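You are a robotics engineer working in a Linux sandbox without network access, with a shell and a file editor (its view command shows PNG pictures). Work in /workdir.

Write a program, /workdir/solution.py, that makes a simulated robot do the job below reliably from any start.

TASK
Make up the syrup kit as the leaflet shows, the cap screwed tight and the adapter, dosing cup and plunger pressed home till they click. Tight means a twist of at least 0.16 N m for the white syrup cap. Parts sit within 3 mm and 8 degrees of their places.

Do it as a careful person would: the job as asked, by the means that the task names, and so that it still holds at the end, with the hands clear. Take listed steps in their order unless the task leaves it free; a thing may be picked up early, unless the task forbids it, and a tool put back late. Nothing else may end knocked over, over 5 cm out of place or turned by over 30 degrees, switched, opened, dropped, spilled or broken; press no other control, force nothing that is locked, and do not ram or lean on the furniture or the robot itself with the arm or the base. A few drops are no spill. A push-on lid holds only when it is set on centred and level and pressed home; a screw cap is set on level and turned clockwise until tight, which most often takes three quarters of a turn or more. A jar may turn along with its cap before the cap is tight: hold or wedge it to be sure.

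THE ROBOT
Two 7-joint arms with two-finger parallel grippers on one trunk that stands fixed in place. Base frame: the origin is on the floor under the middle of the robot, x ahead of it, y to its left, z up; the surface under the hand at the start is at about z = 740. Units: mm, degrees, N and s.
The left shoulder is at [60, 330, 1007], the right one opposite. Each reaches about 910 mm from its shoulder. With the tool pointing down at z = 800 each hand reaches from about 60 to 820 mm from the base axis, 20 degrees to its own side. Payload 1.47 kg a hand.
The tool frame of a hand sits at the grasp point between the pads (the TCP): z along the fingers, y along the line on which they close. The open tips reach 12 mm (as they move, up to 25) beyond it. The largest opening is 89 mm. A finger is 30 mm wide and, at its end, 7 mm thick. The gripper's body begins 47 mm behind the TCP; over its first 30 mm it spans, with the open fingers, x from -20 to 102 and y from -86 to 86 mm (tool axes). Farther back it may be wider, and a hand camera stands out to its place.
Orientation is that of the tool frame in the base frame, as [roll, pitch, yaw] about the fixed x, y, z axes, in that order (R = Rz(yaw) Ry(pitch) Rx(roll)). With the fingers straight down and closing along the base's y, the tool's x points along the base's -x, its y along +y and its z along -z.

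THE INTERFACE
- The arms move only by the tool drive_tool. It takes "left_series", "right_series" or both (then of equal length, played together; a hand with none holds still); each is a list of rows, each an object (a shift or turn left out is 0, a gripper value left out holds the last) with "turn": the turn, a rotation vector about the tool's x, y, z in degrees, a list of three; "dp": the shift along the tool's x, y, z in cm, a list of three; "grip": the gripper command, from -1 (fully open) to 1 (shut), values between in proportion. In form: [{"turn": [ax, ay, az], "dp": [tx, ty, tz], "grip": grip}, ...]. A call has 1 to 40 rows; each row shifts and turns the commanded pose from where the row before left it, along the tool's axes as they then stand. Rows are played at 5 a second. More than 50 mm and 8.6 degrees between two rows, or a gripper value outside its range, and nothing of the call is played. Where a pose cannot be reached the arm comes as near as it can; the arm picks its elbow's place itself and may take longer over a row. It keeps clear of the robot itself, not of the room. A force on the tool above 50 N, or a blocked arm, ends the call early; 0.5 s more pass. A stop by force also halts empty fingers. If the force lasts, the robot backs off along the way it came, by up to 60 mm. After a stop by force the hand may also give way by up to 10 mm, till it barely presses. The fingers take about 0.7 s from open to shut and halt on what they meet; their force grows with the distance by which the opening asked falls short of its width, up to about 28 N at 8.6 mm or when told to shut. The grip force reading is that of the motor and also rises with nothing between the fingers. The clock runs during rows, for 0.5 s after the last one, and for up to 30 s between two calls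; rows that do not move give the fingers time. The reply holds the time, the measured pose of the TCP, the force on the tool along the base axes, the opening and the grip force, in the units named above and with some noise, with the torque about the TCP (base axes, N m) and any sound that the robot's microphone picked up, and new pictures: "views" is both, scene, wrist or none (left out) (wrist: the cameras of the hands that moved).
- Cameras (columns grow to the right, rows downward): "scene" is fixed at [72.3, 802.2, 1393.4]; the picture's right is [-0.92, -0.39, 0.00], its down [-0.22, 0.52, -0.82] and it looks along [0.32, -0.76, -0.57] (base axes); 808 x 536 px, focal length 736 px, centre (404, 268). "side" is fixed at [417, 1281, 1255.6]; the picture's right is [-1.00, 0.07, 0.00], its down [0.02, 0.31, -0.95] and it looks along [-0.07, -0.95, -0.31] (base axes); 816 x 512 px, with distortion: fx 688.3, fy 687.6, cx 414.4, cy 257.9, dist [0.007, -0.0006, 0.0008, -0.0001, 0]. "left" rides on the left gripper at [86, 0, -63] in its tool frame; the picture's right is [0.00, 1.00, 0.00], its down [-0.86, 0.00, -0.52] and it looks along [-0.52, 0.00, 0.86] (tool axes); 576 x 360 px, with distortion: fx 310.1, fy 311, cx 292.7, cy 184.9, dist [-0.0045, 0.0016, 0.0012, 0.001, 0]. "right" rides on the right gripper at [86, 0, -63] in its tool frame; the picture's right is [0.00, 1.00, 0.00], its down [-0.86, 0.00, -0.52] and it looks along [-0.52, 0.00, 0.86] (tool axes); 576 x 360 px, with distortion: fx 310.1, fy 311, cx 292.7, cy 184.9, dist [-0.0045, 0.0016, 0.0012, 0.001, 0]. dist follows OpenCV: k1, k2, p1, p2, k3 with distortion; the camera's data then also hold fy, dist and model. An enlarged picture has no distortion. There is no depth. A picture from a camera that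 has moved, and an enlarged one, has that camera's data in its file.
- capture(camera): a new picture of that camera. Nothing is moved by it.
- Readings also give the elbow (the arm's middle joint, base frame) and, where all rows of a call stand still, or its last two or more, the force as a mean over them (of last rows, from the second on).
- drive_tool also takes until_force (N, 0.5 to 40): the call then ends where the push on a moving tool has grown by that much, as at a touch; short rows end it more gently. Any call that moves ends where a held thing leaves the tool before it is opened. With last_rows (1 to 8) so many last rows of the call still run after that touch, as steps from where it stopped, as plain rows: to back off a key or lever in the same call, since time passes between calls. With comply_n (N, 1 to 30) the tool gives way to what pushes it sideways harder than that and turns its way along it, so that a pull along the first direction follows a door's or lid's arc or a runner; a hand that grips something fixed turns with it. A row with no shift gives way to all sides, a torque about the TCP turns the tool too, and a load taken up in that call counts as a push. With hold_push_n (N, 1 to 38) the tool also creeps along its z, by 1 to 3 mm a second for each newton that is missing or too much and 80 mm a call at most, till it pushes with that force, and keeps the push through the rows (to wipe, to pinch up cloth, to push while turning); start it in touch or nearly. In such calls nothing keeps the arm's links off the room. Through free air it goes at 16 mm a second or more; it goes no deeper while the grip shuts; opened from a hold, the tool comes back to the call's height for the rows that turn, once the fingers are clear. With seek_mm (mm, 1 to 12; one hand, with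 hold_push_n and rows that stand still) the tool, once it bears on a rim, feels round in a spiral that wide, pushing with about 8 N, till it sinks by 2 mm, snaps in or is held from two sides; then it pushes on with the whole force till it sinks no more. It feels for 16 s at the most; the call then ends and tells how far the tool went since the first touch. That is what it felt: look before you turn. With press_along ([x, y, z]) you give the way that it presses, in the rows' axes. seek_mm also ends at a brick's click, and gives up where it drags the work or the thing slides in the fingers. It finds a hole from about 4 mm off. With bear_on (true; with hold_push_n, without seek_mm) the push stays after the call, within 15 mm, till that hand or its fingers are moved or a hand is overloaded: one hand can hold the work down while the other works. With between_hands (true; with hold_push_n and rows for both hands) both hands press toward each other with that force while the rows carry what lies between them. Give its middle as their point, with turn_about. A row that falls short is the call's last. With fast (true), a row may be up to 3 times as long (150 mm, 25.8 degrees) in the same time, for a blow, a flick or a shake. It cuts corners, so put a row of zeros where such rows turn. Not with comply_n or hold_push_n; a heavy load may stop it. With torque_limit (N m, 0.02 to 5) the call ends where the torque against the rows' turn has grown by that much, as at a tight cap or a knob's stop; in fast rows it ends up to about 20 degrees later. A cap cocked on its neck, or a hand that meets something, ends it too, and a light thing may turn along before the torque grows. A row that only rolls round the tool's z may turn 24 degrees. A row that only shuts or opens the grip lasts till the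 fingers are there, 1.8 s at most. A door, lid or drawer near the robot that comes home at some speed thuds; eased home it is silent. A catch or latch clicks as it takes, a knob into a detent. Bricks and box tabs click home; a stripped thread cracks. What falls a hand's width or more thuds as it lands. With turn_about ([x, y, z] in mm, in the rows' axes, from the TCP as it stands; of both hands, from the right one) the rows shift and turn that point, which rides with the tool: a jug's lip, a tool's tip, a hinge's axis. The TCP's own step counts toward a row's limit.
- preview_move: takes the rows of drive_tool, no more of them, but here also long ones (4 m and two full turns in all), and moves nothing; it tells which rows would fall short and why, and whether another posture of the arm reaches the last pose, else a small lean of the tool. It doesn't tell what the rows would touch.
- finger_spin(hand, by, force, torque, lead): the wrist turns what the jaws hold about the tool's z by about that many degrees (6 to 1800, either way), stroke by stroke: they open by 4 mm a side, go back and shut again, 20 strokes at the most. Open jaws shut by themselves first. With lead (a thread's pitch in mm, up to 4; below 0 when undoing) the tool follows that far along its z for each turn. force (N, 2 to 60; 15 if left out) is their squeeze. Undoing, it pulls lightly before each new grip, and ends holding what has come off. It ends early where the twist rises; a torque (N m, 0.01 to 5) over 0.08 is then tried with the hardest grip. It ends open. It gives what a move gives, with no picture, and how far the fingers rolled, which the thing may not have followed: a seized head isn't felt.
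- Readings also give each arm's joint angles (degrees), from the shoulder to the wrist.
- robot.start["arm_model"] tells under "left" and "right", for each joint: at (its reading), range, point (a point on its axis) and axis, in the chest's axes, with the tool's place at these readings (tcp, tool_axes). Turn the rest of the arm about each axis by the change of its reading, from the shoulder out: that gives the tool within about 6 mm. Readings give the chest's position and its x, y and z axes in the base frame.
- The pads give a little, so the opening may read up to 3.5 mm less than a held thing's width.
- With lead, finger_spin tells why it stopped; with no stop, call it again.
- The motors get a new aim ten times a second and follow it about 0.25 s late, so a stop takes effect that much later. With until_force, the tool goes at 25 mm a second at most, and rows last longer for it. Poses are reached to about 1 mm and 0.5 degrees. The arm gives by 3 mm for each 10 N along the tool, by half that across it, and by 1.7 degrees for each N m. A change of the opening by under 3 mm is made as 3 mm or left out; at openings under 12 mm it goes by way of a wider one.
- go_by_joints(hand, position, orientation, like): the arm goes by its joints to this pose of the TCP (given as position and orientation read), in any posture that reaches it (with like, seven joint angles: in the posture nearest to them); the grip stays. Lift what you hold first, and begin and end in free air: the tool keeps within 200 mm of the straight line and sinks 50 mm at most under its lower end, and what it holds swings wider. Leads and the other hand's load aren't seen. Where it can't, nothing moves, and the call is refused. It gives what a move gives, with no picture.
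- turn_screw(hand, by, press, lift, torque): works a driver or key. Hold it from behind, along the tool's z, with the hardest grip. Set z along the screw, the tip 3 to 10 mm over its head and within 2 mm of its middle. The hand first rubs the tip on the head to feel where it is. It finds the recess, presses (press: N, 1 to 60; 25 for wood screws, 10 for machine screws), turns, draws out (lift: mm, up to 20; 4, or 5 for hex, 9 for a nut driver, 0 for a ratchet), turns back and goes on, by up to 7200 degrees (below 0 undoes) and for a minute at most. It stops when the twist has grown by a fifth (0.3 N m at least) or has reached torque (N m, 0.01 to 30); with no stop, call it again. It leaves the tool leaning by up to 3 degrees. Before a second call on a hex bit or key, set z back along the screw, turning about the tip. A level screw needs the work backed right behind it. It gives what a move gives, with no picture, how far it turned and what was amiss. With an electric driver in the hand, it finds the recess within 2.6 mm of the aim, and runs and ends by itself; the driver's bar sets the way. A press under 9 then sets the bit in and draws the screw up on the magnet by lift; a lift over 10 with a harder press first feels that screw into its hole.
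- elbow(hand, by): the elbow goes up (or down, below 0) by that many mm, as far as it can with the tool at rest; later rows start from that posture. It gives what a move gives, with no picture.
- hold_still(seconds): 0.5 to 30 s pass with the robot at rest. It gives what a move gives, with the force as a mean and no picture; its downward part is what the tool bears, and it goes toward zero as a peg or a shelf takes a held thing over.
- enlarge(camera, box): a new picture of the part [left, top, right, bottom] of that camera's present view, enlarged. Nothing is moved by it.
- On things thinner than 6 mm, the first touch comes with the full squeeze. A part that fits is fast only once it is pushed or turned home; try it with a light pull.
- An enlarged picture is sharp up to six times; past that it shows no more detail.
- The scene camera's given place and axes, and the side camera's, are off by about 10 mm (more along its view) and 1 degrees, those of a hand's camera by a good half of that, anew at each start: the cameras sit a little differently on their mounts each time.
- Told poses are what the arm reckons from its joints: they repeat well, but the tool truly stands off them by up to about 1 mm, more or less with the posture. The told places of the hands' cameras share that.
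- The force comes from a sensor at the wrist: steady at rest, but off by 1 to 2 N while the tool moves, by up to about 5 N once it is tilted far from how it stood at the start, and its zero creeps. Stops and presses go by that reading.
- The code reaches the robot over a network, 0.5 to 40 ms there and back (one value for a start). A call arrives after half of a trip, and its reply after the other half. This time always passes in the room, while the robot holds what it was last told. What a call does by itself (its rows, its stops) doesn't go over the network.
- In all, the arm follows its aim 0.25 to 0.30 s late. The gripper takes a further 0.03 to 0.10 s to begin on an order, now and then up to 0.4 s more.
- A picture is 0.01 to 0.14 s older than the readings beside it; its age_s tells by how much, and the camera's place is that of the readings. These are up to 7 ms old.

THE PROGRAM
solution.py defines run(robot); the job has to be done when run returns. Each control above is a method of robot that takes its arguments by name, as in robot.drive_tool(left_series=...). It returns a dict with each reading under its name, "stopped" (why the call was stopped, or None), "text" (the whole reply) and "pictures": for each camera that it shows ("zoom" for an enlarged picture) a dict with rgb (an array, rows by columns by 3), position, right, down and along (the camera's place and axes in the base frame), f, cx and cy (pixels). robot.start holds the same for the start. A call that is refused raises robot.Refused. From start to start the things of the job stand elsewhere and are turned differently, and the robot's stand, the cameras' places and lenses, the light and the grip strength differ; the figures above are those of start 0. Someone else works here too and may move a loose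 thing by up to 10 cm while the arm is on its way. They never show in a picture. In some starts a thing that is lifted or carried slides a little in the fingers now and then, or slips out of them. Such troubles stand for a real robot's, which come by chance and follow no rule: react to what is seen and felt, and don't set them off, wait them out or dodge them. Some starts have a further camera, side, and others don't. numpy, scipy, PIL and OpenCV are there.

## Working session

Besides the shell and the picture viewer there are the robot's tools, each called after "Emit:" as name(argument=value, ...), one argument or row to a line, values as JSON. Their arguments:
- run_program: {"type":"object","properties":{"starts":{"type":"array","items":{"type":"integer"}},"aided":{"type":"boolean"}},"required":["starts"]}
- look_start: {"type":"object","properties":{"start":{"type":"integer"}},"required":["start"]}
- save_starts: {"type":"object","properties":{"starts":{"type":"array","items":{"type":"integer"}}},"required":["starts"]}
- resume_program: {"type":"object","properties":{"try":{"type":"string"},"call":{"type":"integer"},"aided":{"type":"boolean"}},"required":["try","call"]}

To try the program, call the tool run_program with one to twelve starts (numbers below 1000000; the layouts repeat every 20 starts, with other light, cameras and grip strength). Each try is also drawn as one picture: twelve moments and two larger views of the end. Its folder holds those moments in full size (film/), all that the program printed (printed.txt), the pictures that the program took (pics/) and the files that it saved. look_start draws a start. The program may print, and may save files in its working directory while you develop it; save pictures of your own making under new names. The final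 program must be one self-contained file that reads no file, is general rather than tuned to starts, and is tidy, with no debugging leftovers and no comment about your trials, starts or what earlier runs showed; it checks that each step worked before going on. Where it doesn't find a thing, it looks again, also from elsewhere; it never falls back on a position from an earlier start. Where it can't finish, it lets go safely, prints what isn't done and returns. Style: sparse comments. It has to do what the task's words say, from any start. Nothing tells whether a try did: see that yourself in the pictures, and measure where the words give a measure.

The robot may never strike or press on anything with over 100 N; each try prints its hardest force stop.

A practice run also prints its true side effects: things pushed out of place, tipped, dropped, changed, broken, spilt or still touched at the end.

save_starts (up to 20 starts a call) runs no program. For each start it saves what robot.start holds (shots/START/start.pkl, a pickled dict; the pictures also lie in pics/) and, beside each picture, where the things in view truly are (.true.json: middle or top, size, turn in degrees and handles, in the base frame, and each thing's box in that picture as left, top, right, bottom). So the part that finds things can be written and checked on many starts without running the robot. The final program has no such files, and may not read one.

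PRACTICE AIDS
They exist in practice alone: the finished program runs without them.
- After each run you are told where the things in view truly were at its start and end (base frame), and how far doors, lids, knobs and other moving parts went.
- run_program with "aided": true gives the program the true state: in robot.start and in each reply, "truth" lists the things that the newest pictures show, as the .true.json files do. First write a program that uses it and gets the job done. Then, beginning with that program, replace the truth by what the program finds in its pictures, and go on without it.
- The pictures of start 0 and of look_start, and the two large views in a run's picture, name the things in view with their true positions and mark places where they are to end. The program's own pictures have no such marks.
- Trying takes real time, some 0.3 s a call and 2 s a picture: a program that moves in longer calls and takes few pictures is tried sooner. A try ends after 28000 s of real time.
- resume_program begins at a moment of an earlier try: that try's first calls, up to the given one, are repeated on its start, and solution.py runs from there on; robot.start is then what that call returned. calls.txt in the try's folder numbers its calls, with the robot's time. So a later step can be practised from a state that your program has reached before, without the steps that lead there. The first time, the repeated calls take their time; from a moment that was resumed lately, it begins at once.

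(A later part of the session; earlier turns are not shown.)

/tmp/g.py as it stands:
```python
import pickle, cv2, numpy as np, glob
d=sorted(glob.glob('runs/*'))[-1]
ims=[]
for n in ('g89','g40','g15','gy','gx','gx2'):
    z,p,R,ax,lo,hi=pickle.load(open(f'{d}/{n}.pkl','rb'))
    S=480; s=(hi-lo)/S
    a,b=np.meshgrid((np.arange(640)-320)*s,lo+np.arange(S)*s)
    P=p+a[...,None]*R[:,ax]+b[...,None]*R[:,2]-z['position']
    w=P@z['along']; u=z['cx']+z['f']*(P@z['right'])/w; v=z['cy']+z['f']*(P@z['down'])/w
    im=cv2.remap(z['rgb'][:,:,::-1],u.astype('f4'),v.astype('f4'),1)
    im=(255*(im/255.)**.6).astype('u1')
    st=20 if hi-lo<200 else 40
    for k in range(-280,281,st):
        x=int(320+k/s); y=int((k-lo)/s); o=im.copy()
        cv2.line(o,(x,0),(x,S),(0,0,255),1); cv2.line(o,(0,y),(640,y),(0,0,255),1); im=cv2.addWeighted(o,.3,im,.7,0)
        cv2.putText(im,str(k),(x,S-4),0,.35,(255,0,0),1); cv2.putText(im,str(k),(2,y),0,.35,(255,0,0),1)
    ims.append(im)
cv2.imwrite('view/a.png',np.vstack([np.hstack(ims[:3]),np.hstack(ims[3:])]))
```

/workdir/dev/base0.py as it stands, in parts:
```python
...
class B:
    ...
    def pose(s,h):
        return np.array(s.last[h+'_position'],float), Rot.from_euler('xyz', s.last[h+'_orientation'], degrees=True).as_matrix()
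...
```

View /workdir/view/a.png

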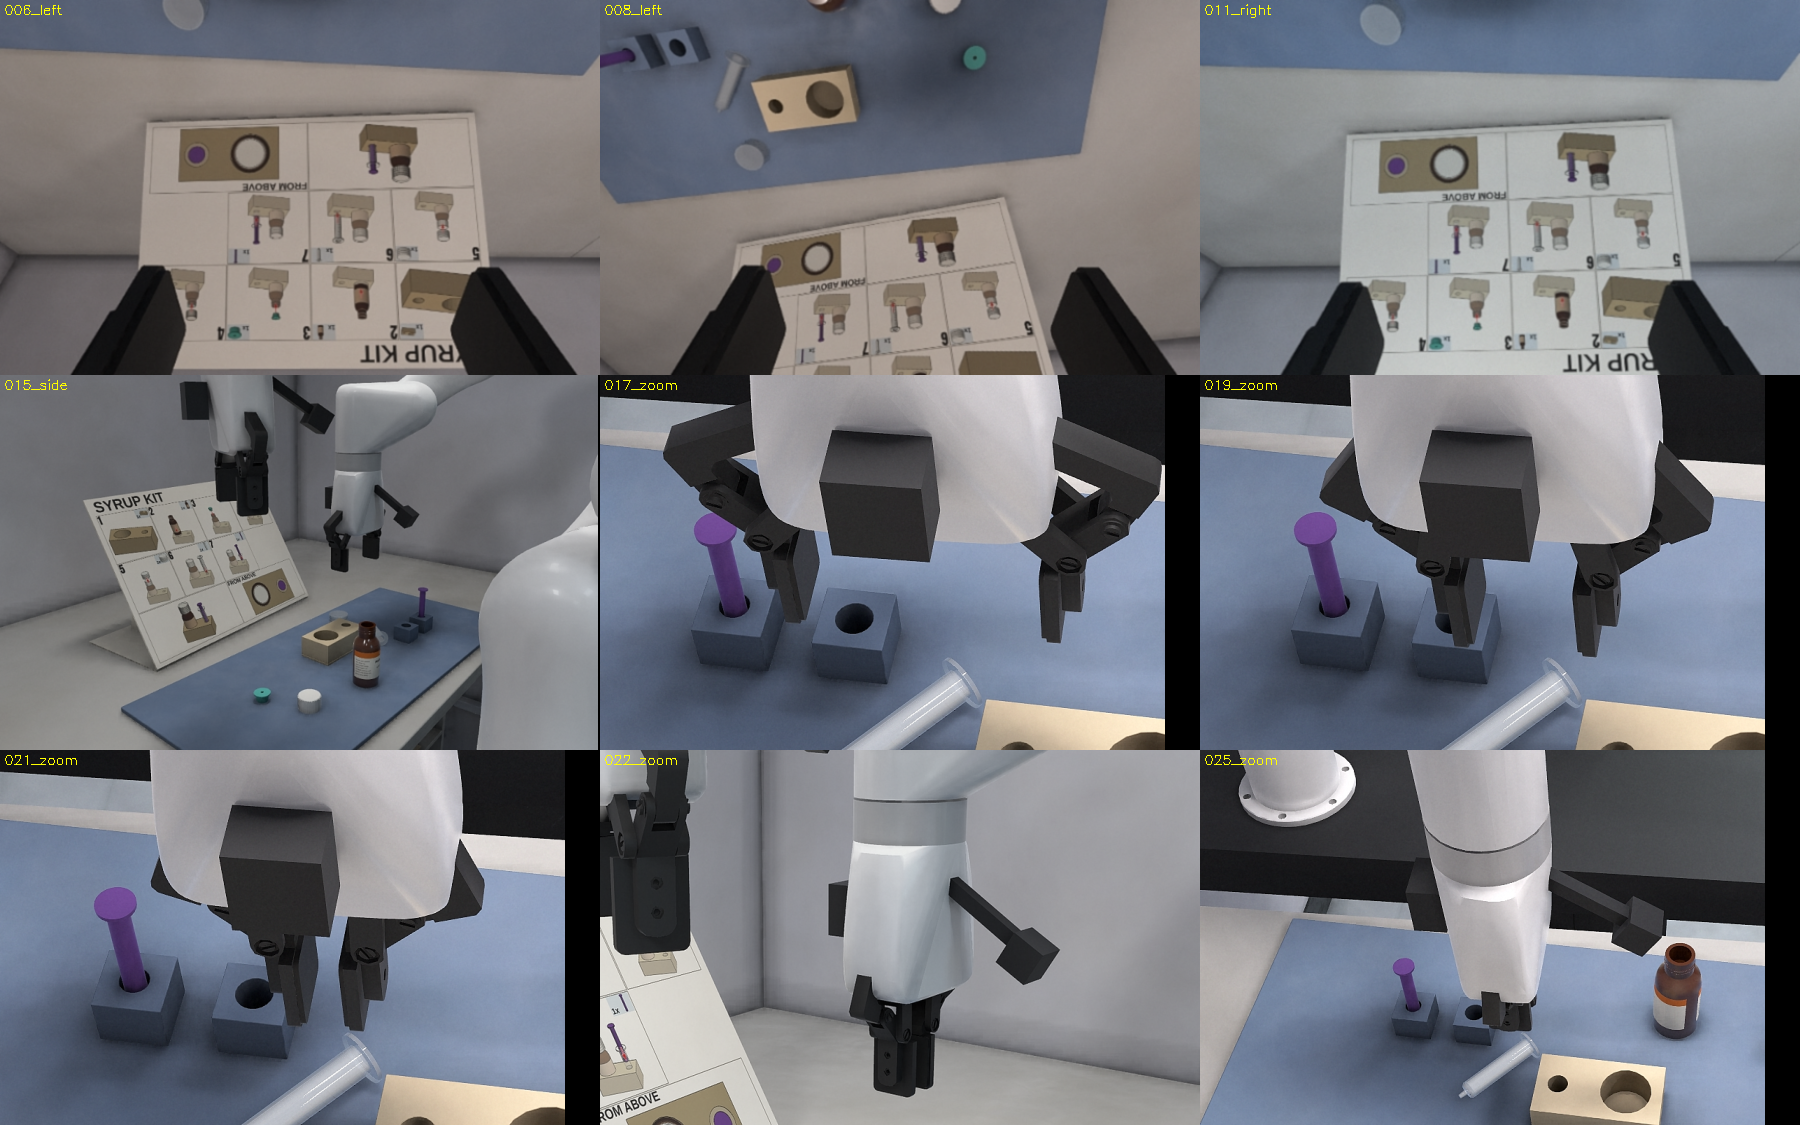

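Emit:
run_program(
  starts=[12],
  aided=true,
)

```text
start 12: the program ran to its end; ended at 33 s after 33 calls; force stops 0; side effects: none; picture: runs/006_start12/film.png
truly, at the start (base frame, mm): beige kit holder middle [451.0, 43.0, 766.0], turned -93.0 degrees; brown syrup bottle middle [351.0, 102.0, 795.0], turned -47.0 degrees; oral syringe barrel middle [423.0, -48.0, 758.0], turned -134.0 degrees; teal neck adapter middle [441.0, 234.0, 754.0], turned -175.0 degrees; white syrup cap middle [376.0, 208.0, 758.0], turned -53.0 degrees; clear dosing cup middle [509.0, -56.0, 759.0], turned 81.0 degrees; purple plunger middle [373.0, -128.0, 788.0], turned -93.0 degrees; syrup work board middle [421.0, 45.0, 757.0], turned -93.0 degrees; syrup leaflet middle [744.0, 62.0, 873.0], turned -87.0 degrees
truly, at the end (base frame, mm): beige kit holder middle [514.0, 99.0, 766.0], turned -93.0 degrees; brown syrup bottle middle [351.0, 102.0, 795.0], turned -47.0 degrees; oral syringe barrel middle [421.0, -52.0, 758.0], turned -135.0 degrees; teal neck adapter middle [441.0, 234.0, 754.0], turned -175.0 degrees; white syrup cap middle [376.0, 208.0, 758.0], turned -53.0 degrees; clear dosing cup middle [509.0, -56.0, 759.0], turned 81.0 degrees; purple plunger middle [373.0, -128.0, 788.0], turned -93.0 degrees; syrup work board middle [421.0, 45.0, 757.0], turned -93.0 degrees; syrup leaflet middle [744.0, 62.0, 873.0], turned -87.0 degrees
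    0.   85. -162.] True [ 250  500 1050]
  l t 3.2 [250.0, 499.8, 1049.5] [-180.0, 0.2, -120.3] F [0.0, 0.0, 0.1] T [0.01, 0.01, 0.0] w 88.7 0.0 q [-38, -45, -3, 140, -2, 84, -160] 
   want [ -13.   -8.    0.  138.   -0.   51. -133.] True [450 420 900]
  l t 4.8 [450.2, 419.8, 900.1] [179.9, -0.1, -119.8] F [0.1, 0.0, 0.1] T [0.01, 0.01, 0.0] w 88.7 0.1 q [-13, -8, 0, 138, 0, 51, -133] 
   want [ 36.   1.   0. 111.  10.  68. -89.] True [ 430.  -20. 1000.]
  r t 6.6 [430.0, -19.6, 999.8] [180.0, -8.9, 121.1] F [0.1, 0.0, -0.1] T [0.0, 0.02, 0.01] w 88.7 0.0 q [40, 1, -4, 111, 10, 68, -89] 
  r t 7.3 [429.8, -19.7, 999.9] [179.9, -8.9, 121.2] F [0.3, 0.4, 0.0] T [-0.06, 0.03, 0.01] w 88.7 0.0 q [40, 1, -4, 111, 10, 68, -89] 
  r t 8.5 [429.8, -19.7, 1000.0] [179.9, -8.9, 121.2] F [0.1, 0.0, 0.1] T [-0.01, 0.02, 0.0] w 39.6 0.2 q [40, 1, -4, 111, 10, 68, -89] 
  r t 9.4 [429.8, -19.7, 1000.0] [179.9, -8.9, 121.2] F [0.0, 0.0, -0.1] T [-0.01, 0.0, 0.0] w 14.4 0.0 q [40, 1, -4, 111, 10, 68, -89] 
  r t 10.8 [429.8, -19.7, 1000.0] [179.9, -8.9, 121.2] F [0.1, 0.3, -0.1] T [-0.04, 0.01, 0.01] w 88.7 0.0 q [40, 1, -4, 111, 10, 68, -89] 
   want [ 36.   1.   0. 111.  10.  68.   1.] True [ 430.  -20. 1000.]
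  r t 13.3 [429.7, -19.8, 999.4] [-171.1, 0.1, 31.0] F [0.0, 0.4, -0.2] T [-0.05, 0.0, 0.01] w 88.7 0.1 q [39, 1, -3, 111, 10, 68, 1] 
  r t 14.7 [429.8, -19.8, 999.6] [-171.0, 0.0, 31.1] F [0.0, 0.2, -0.1] T [-0.03, 0.0, 0.01] w 24.8 0.1 q [39, 1, -3, 111, 10, 68, 1] 
   want [ 38.  10.   0. 117.  -0.  54. -52.] True [450 -20 900]
  r t 16.5 [450.3, -20.1, 899.4] [179.9, 0.0, 90.2] F [0.0, -0.2, 0.0] T [0.03, -0.01, 0.0] w 24.8 0.0 q [38, 10, 1, 117, 0, 54, -52] 
[0, 0, -50] err [-0.1  0.2  0. ] [-0.   0.   0.1]
[0, 0, 0] err [-0.2  0.  -0.1] [ 0.  -0.1  0.1]
[0, 0, 0] err [-0.2  0.   0. ] [ 0.  -0.1  0.1]
[60, 30, 0] err [ 0.7 -0.7  0.3] [-0.03  0.09 -0.1 ]
[0, 0, 0] err [ 0.1 -0.6  0.2] [-0.03  0.09 -0.2 ]
[0.5, 0, 0] err [0.4 0.3 0.3] [-0.   0.  -0.2]
[0.5, 0, 0] err [-0.2  0.1  0. ] [-0.03  0.09 -0.2 ]
[0.5, 0, 0] err [0.5 0.5 0.3] [-0.   0.  -0.2]
[0, 0.3, 0] err [0.4 0.2 0.1] [-0.03  0.09 -0.2 ]
[0, 0.3, 0] err [ 0.4 -0.1  0.1] [-0.   0.  -0.2]
[0, 0, -10] err [-0.4 -0.  -0.3] [-0.03  0.09 -0.2 ]
[-60, -30, 50] err [-0.1  0.  -0.3] [0.2 0.2 0. ]
[0, 0, 0] err [ 0.   0.3 -0.2] [0.2 0.2 0. ]
[0, 0, 0] err [ 0.   0.3 -0.2] [0.2 0.2 0. ]
still err [ 0.   0.3 -0.2] [0.2 0.2 0. ]
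still err [ 0.   0.3 -0.2] [0.2 0.2 0. ]
still err [ 0.   0.3 -0.2] [0.2 0.2 0. ]
```

```bash
cd /workdir; python3 /tmp/g.py && echo ok
```

```text
ok
```

View /workdir/view/a.png

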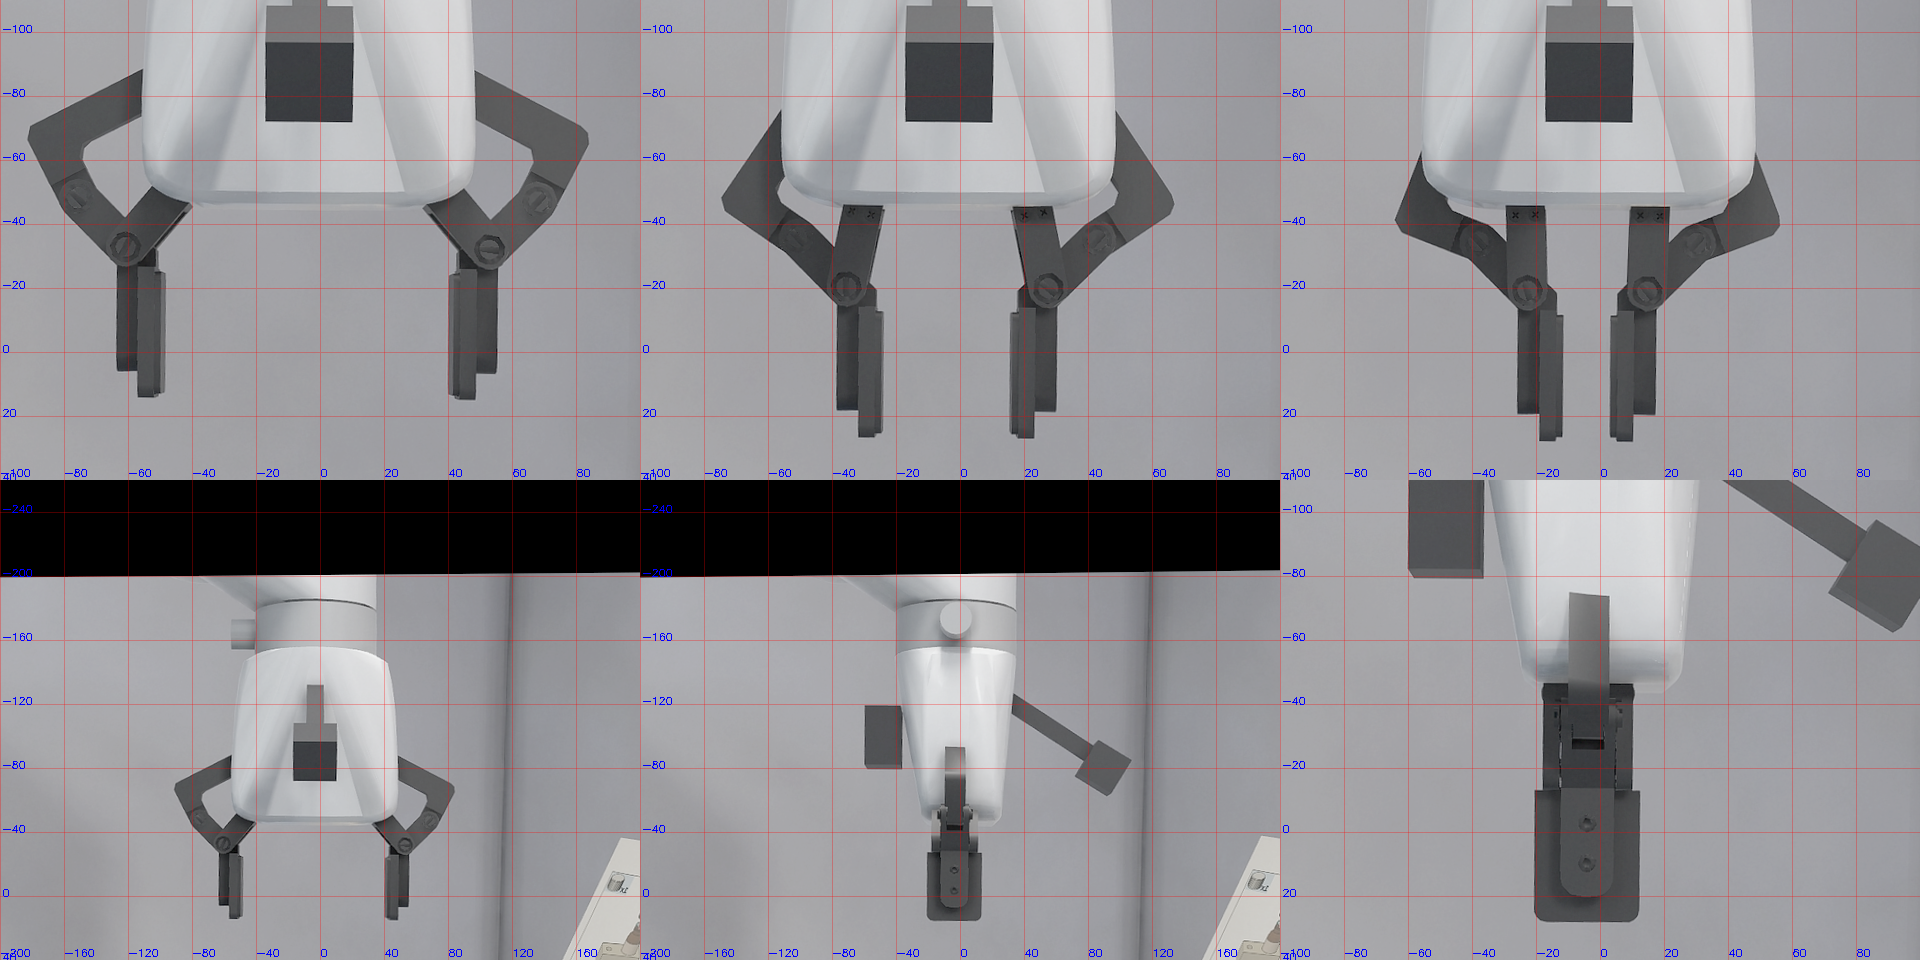

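```bash
cd /workdir; cat > dev/p0_head.py <<'EOF'
"""Makes up the syrup kit: bottle, adapter, cap, dosing cup, syringe barrel and plunger.

Units are mm, degrees and N. A pose is a pair (position, rotation matrix) in the base frame.
"""
import cv2
import numpy as np
from scipy import ndimage
from scipy.optimize import least_squares
from scipy.spatial.transform import Rotation

EOF
cat > dev/p1_geom.py <<'EOF'
UP = np.array([0.0, 0.0, 1.0])
TABLE_Z, BOARD_Z, HOLDER_Z = 740.0, 748.0, 784.0
FULL_OPENING = 88.8


class Trouble(Exception):
    """A step went wrong in a way that looking again and retrying may mend."""


# ---------------------------------------------------------------- geometry

def unit(v):
    v = np.asarray(v, float)
    return v / np.maximum(np.linalg.norm(v, axis=-1, keepdims=True), 1e-12)


def length(v):
    return float(np.linalg.norm(v))


def rot(vector):
    return Rotation.from_rotvec(np.array(vector, float), degrees=True).as_matrix()


def rotvec(R):
    return Rotation.from_matrix(R).as_rotvec(degrees=True)


def angle(a, b):
    return float(np.degrees(np.arccos(np.clip(unit(a) @ unit(b), -1, 1))))


def azimuth(v):
    return float(np.degrees(np.arctan2(v[1], v[0])))


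def heading(yaw):
    return rot([0, 0, yaw])[:, 0]


def align(a, b):
    """The shortest rotation that takes direction a to direction b."""
    normal = np.cross(unit(a), unit(b))
    return rot(angle(a, b) * (unit(normal) if length(normal) > 1e-9 else across(a)[0]))


def across(axis):
    """Two unit vectors square to axis and to each other."""
    axis = unit(axis)
    u = unit(np.cross(axis, np.where(np.abs(axis[..., 2:]) < 0.9, UP, [1.0, 0, 0])))
    return u, np.cross(axis, u)


def downward(yaw, tilt=0.0):
    """Fingers down with the camera toward yaw; tilt swings the fingertips toward the camera's side."""
    return rot([0, 0, yaw]) @ np.diag([1.0, -1, -1]) @ rot([0, tilt, 0])


def blend(a, b, share):
    return a[0] + share * (b[0] - a[0]), a[1] @ rot(share * rotvec(a[1].T @ b[1]))


def lattice(*ranges):
    return np.stack(np.meshgrid(*ranges, indexing='ij'), -1).reshape(-1, len(ranges))


class Box:
    def __init__(self, centre, axes, size):
        self.centre, self.axes, self.half = np.array(centre, float), axes, np.array(size, float) / 2

    def distance(self, points):
        d = np.abs((points - self.centre) @ self.axes) - self.half
        return np.linalg.norm(np.maximum(d, 0), axis=-1) + np.minimum(d.max(-1), 0)

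    def outline(self):
        return self.centre + (lattice(*[(-1, 1)] * 3) * self.half) @ self.axes.T


class Cylinder:
    """Reaches from top over height against axis."""

    def __init__(self, top, axis, radius, height):
        self.top, self.axis, self.radius, self.height = top, axis, radius, height

    def distance(self, points):
        d = points - self.top
        along = d @ self.axis
        out = np.sqrt(np.maximum((d * d).sum(-1) - along ** 2, 0)) - self.radius
        beyond = np.maximum(along, -along - self.height)
        return np.hypot(np.maximum(out, 0), np.maximum(beyond, 0)) + np.minimum(np.maximum(out, beyond), 0)

    def outline(self):
        rim = circle(self.top, self.axis, self.radius, 16)[0]
        return np.vstack([rim, rim - self.axis * self.height])


def circle(centre, axis, radius, count):
    """Points on a circle and their outward directions; centre and axis may be batches."""
    u, v = across(axis)
    t = np.linspace(0, 2 * np.pi, count, endpoint=False)[:, None]
    outward = np.cos(t) * u[..., None, :] + np.sin(t) * v[..., None, :]
    return np.asarray(centre)[..., None, :] + radius * outward, outward


# ---------------------------------------------------------------- the robot's shape

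def finger_reach(opening):
    """How far the fingertips stand beyond the TCP."""
    return np.sqrt(55.0 ** 2 - (opening / 2 - 9) ** 2) - 30


def gripper_spheres(opening):
    """Rows of x, y, z and radius in the tool frame."""
    tip, y = finger_reach(opening), opening / 2
    corner = np.interp(opening, [15, 40, 89], [54, 64, 80]), np.interp(opening, [15, 40, 89], [-45, -51, -69])
    finger = np.vstack([
        lattice(np.linspace(-12, 12, 5), [y + 3.5], tip - np.array([3.6, 10, 18, 27, 36]), [3.6]),
        lattice([-3, 3], [y + 8.5], tip - np.array([13.5, 21, 29, 37]), [5.5]),
        lattice([-7, 7], [y + 11], [tip - 46], [8]),
        np.linspace([0, y + 19, tip - 54, 9], [0, *corner, 9], 4)])
    body = np.vstack([
        lattice([-8, 4, 16], np.linspace(-40, 40, 6), [-60], [13]),
        lattice([-6, 8], [-28, 0, 28], [-85], [25]),
        lattice([0], [-14, 14], [-115, -145], [39]),
        lattice([-45], [-7, 7], [-92, -112], [15]),
        [[0, 0, -175, 40], [0, -48, -166, 12], [93, 0, -81, 20], [72, 0, -96, 9], [54, 0, -108, 9]]])
    return np.vstack([finger, finger * [1, -1, 1, 1], body])


class Chain:
    """Kinematics of one arm, for many postures at once."""

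    def __init__(self, start, hand):
        model = start['arm_model'][hand]
        chest, frame = np.array(start['chest position']), np.array(start['chest axes'])
        self.rest = np.array(model['at'])
        self.low, self.high = np.array(model['range']).T
        self.points = np.array(model['point']) @ frame + chest
        self.axes = unit(np.array(model['axis']) @ frame)
        self.tcp = np.array(model['tcp']) @ frame + chest
        self.tool = rot(rotvec((np.array(model['tool_axes']) @ frame).T))
        self.side = 1 if hand == 'left' else -1

    def forward(self, joints):
        turn = np.radians(np.atleast_2d(joints) - self.rest)[:, :, None, None]
        R, shift = np.tile(np.eye(3), (len(turn), 1, 1)), 0
        points, axes = [], []
        for i in range(7):
            points.append(R @ self.points[i] + shift)
            axes.append(R @ self.axes[i])
            K = np.cross(np.eye(3), self.axes[i])
            R = R @ (np.eye(3) + np.sin(turn[:, i]) * K + (1 - np.cos(turn[:, i])) * (K @ K))
            shift = points[-1] - R @ self.points[i]
        return R @ self.tcp + shift, R @ self.tool, np.stack(points, 1), np.stack(axes, 1)

    def inverse(self, position, rotation, seeds, steps=30):
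        """Postures near the seeds, with the third joint kept as it is, and which of them reach the pose."""
        q = np.array(np.atleast_2d(seeds), float)
        for _ in range(steps):
            tcp, tool, points, axes = self.forward(q)
            miss = np.hstack([(position - tcp) / 200, np.radians(rotvec(rotation @ tool.transpose(0, 2, 1)))])
            if np.abs(miss).max() < 5e-4:
                break
            J = np.concatenate([np.cross(axes, tcp[:, None] - points) / 200, axes], 2)
            J[:, 2] = 0
            step = np.degrees(J @ np.linalg.solve(J.transpose(0, 2, 1) @ J + 2e-3 * np.eye(6), miss[..., None]))[..., 0]
            q += step / np.maximum(1, np.abs(step).max(1) / 25)[:, None]
            q[:, [4, 6]] = (q[:, [4, 6]] + 180) % 360 - 180
            q[:, [0, 1, 3, 5]] = np.clip(q, self.low, self.high)[:, [0, 1, 3, 5]]
        return q, (np.linalg.norm(miss, axis=1) < 3e-3) & (self.room(q) > 6)

    def room(self, q):
        return np.minimum(q - self.low, self.high - q).min(-1)

    def spheres(self, joints, hand_spheres):
        """Centres (posture, sphere, xyz) and radii that cover the arm and its hand."""
        tcp, tool, p, a = self.forward(joints)
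        forearm = a[:, 4] * -self.side
        elbow = p[:, 3] - 50 * a[:, 3]
        heel = p[:, 6] - 85 * tool[:, :, 2]
        links = [(p[:, 1] + 50 * a[:, 1], p[:, 2] + 30 * a[:, 3], 62, 4),
                 (p[:, 3] + 25 * a[:, 3], elbow, 58, 2),
                 (elbow, p[:, 4] - 210 * forearm, 52, 3),
                 (p[:, 4] - 210 * forearm, p[:, 4] + 45 * a[:, 5], 50, 5),
                 (p[:, 4], heel, 46, 3),
                 (heel, p[:, 6] - 40 * tool[:, :, 2], 43, 2)]
        centres = [np.linspace(start, end, count, axis=1) for start, end, _, count in links]
        radii = [np.full(count, radius) for _, _, radius, count in links]
        centres.append(tcp[:, None] + hand_spheres[:, :3] @ tool.transpose(0, 2, 1))
        return np.concatenate(centres, 1), np.concatenate(radii + [hand_spheres[:, 3]])


EOF
cat > /tmp/ov.py <<'EOF'
import pickle,sys
exec(open('dev/p0_head.py').read()+open('dev/p1_geom.py').read())
ims=[]
for s,cam in ((0,'side'),(10,'side'),(14,'side'),(13,'scene'),(16,'side'),(15,'side')):
    d=pickle.load(open(f'shots/{s}/start.pkl','rb')); c=d['pictures'][cam]; im=c['rgb'][:512,:808,::-1].copy()
    for h in ('left','right'):
        ch=Chain(d,h); C,r=ch.spheres(d[h+'_joint angles'],gripper_spheres(88))
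        for p,rr in zip(C[0],r):
            q=p-c['position']; z=q@c['along']
            if z<50 or rr<12: continue
            cv2.circle(im,(int(c['cx']+c['f']*q@c['right']/z),int(c['cy']+c['f']*q@c['down']/z)),int(c['f']*rr/z),(0,0,255) if h=='left' else (0,160,0),1)
    ims.append(cv2.resize(im,None,fx=.8,fy=.8,interpolation=cv2.INTER_AREA))
cv2.imwrite('view/a.png',np.vstack([np.hstack(ims[:3]),np.hstack(ims[3:])]))
EOF
python3 /tmp/ov.py
```

```text
(no output)
```

View /workdir/view/a.png

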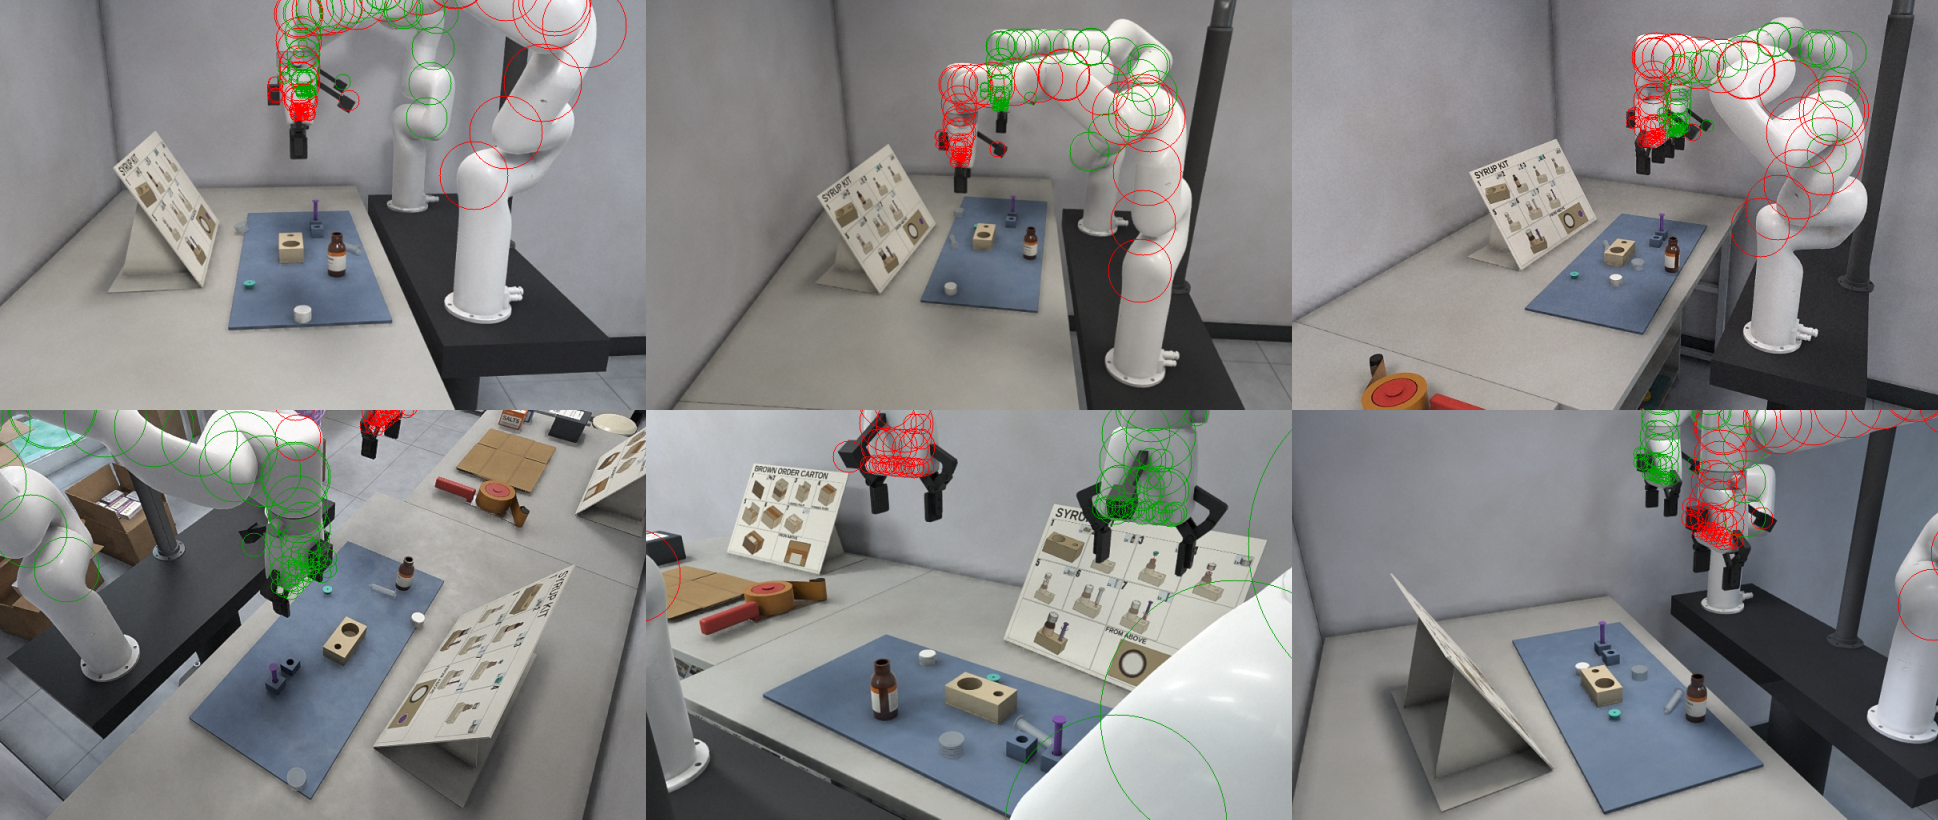

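```bash
cd /workdir; cat > /tmp/ov.py <<'EOF'
import pickle,sys
exec(open('dev/p0_head.py').read()+open('dev/p1_geom.py').read())
ims=[]
for s,cam,box in ((14,'side',(400,0,790,330)),(10,'side',(340,0,730,330)),(13,'scene',(0,0,460,390))):
    d=pickle.load(open(f'shots/{s}/start.pkl','rb')); c=d['pictures'][cam]; im=c['rgb'][box[1]:box[3],box[0]:box[2],::-1].copy()
    k=600/im.shape[1]; im=cv2.resize(im,(600,508))
    def px(p):
        q=p-c['position']; z=q@c['along']
        return (int(k*(c['cx']+c['f']*q@c['right']/z-box[0])),int(k*(c['cy']+c['f']*q@c['down']/z-box[1]))),k*c['f']/z
    for h in ('left','right'):
        ch=Chain(d,h); tcp,tool,p,a=ch.forward(d[h+'_joint angles']); p=p[0];a=a[0]
        col=(0,0,255) if h=='left' else (0,160,0)
        if len(sys.argv)>1:
            C,r=ch.spheres(d[h+'_joint angles'],gripper_spheres(88))
            for q,rr in zip(C[0],r):
                if rr>40: cv2.circle(im,px(q)[0],int(px(q)[1]*rr),col,1)
            continue
        f=a[4]*-ch.side
        sk=[p[1],p[2],p[3],p[4]-342.5*f,p[4],p[6]-97*tool[0][:,2],p[6],tcp[0]]
        for u,v in zip(sk,sk[1:]): cv2.line(im,px(u)[0],px(v)[0],col,1)
        for i in (1,3,5):
            cv2.line(im,px(p[i])[0],px(p[i]+100*a[i])[0],(255,0,0),1);cv2.line(im,px(p[i])[0],px(p[i]-100*a[i])[0],(0,200,255),1)
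    ims.append(im)
cv2.imwrite('view/a.png',np.hstack(ims))
EOF
python3 /tmp/ov.py
```

```text
(no output)
```

View /workdir/view/a.png

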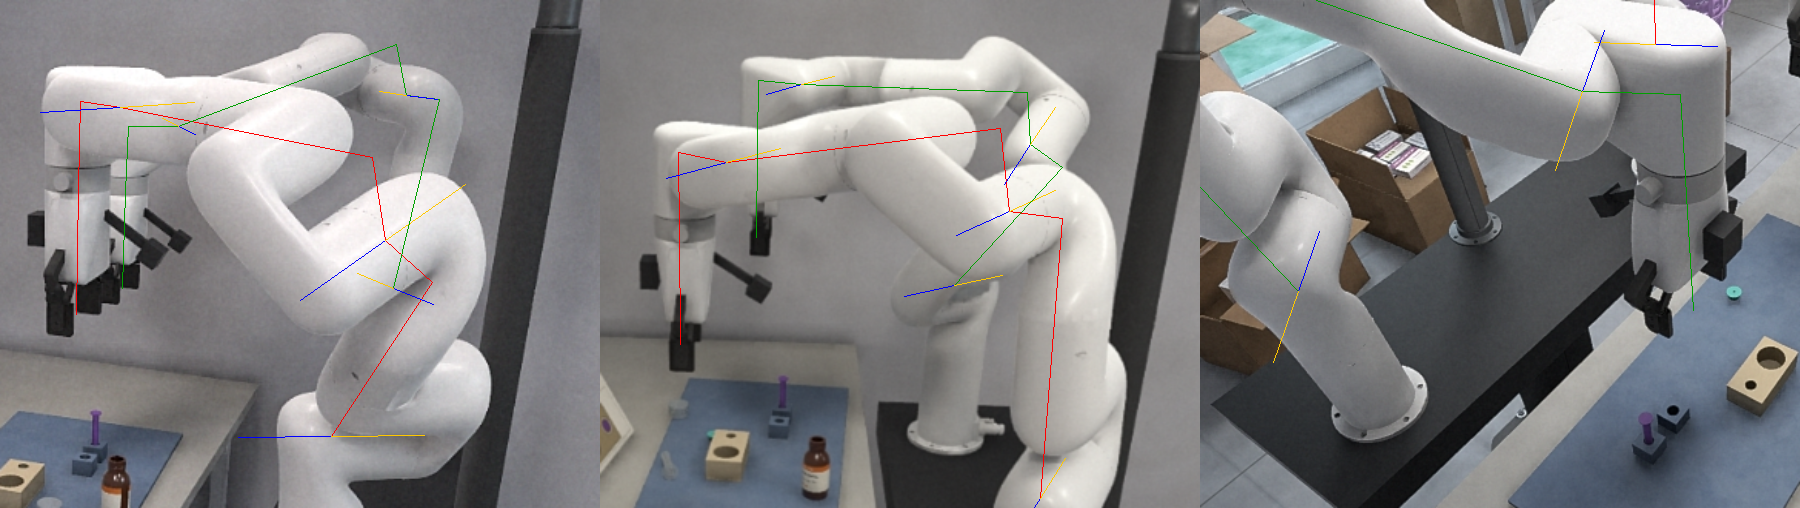

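```bash
cd /workdir; python3 - <<'EOF'
s=open('dev/p1_geom.py').read()
a=s.index("        forearm = a[:, 4] * -self.side"); b=s.index("        centres = [np.linspace")
s=s[:a]+"""        forearm, outer, wrist = a[:, 4] * -self.side, a[:, 3] * self.side, a[:, 5] * self.side
        bend = p[:, 4] - 225 * forearm
        heel = p[:, 6] - 97 * tool[:, :, 2]
        links = [(p[:, 1], p[:, 2], 60, 5),
                 (p[:, 3] - 40 * outer, p[:, 3] + 65 * outer, 55, 3),
                 (p[:, 3] + 65 * outer, bend + 65 * outer, 52, 4),
                 (bend, p[:, 4] - 110 * forearm, 48, 3),
                 (p[:, 4] - 70 * forearm + 25 * wrist, p[:, 4] + 45 * wrist, 46, 3),
                 (p[:, 4] - 10 * wrist, heel, 46, 3),
                 (heel, p[:, 6] - 50 * tool[:, :, 2], 43, 2)]
"""+s[b:]
open('dev/p1_geom.py','w').write(s)
EOF
python3 /tmp/ov.py 1
cat > /tmp/lf.py <<'EOF'
import pickle,sys,json,glob
exec(open('dev/p0_head.py').read()+open('dev/p1_geom.py').read())
np.set_printoptions(precision=1,suppress=True)
# sheet corners in the start-12 left-hand picture (600/576 scaled in the sheet)
c=json.load(open('runs/004_start12/pics/011_right.json')); c={k:np.array(v) for k,v in c.items()}
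im=cv2.imread('runs/004_start12/pics/011_right.png')
def ray(u,v): return c['along']+c['right']*(u-c['cx'])/c['f']+c['down']*(v-c['cy'])/c['fy']
for u,v in ((147,133),(473,118)):
    r=ray(u*.96,v*.96); print(c['position']+r*(743-c['position'][2])/r[2])
outs=[]
for f,(x,y,yaw) in (('runs/004_start12/pics/011_right',(744,62,3)),('shots/10/pics/000_scene',(724,-119,-12))):
    c=json.load(open(f+'.json')); c={k:np.array(v) for k,v in c.items()}; im=cv2.imread(f+'.png')
    R=rot([0,0,yaw]); lean=35
    o=np.array([x,y,742])+R@[-95,0,0]; ea=R@[0,-1,0]; eb=R@[np.sin(np.radians(lean)),0,np.cos(np.radians(lean))]
    a,b=np.meshgrid(np.arange(-230,230,.6),np.arange(340,-20,-.6))
    P=o+a[...,None]*ea+b[...,None]*eb-c['position']; w=P@c['along']
    o2=cv2.remap(im,(c['cx']+c['f']*(P@c['right'])/w).astype('f4'),(c['cy']+c['f']*(P@c['down'])/w).astype('f4'),2)
    for k in range(-200,341,20):
        X=int((k+230)/.6); Y=int((340-k)/.6)
        cv2.line(o2,(X,590),(X,600),(0,0,255)); cv2.line(o2,(0,Y),(10,Y),(0,0,255))
        if k%40==0: cv2.putText(o2,str(k),(X-10,585),0,.35,(255,0,0)); cv2.putText(o2,str(k),(10,Y+3),0,.35,(255,0,0))
    outs.append(o2)
a=cv2.imread('view/a.png'); b=np.hstack(outs); a=cv2.resize(a,(b.shape[1],int(508*b.shape[1]/1800)))
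cv2.imwrite('view/a.png',np.vstack([a,b]))
EOF
python3 /tmp/lf.py
```

```text
[ 664.3 -152.3  743. ]
[640.6 276.5 743. ]
```

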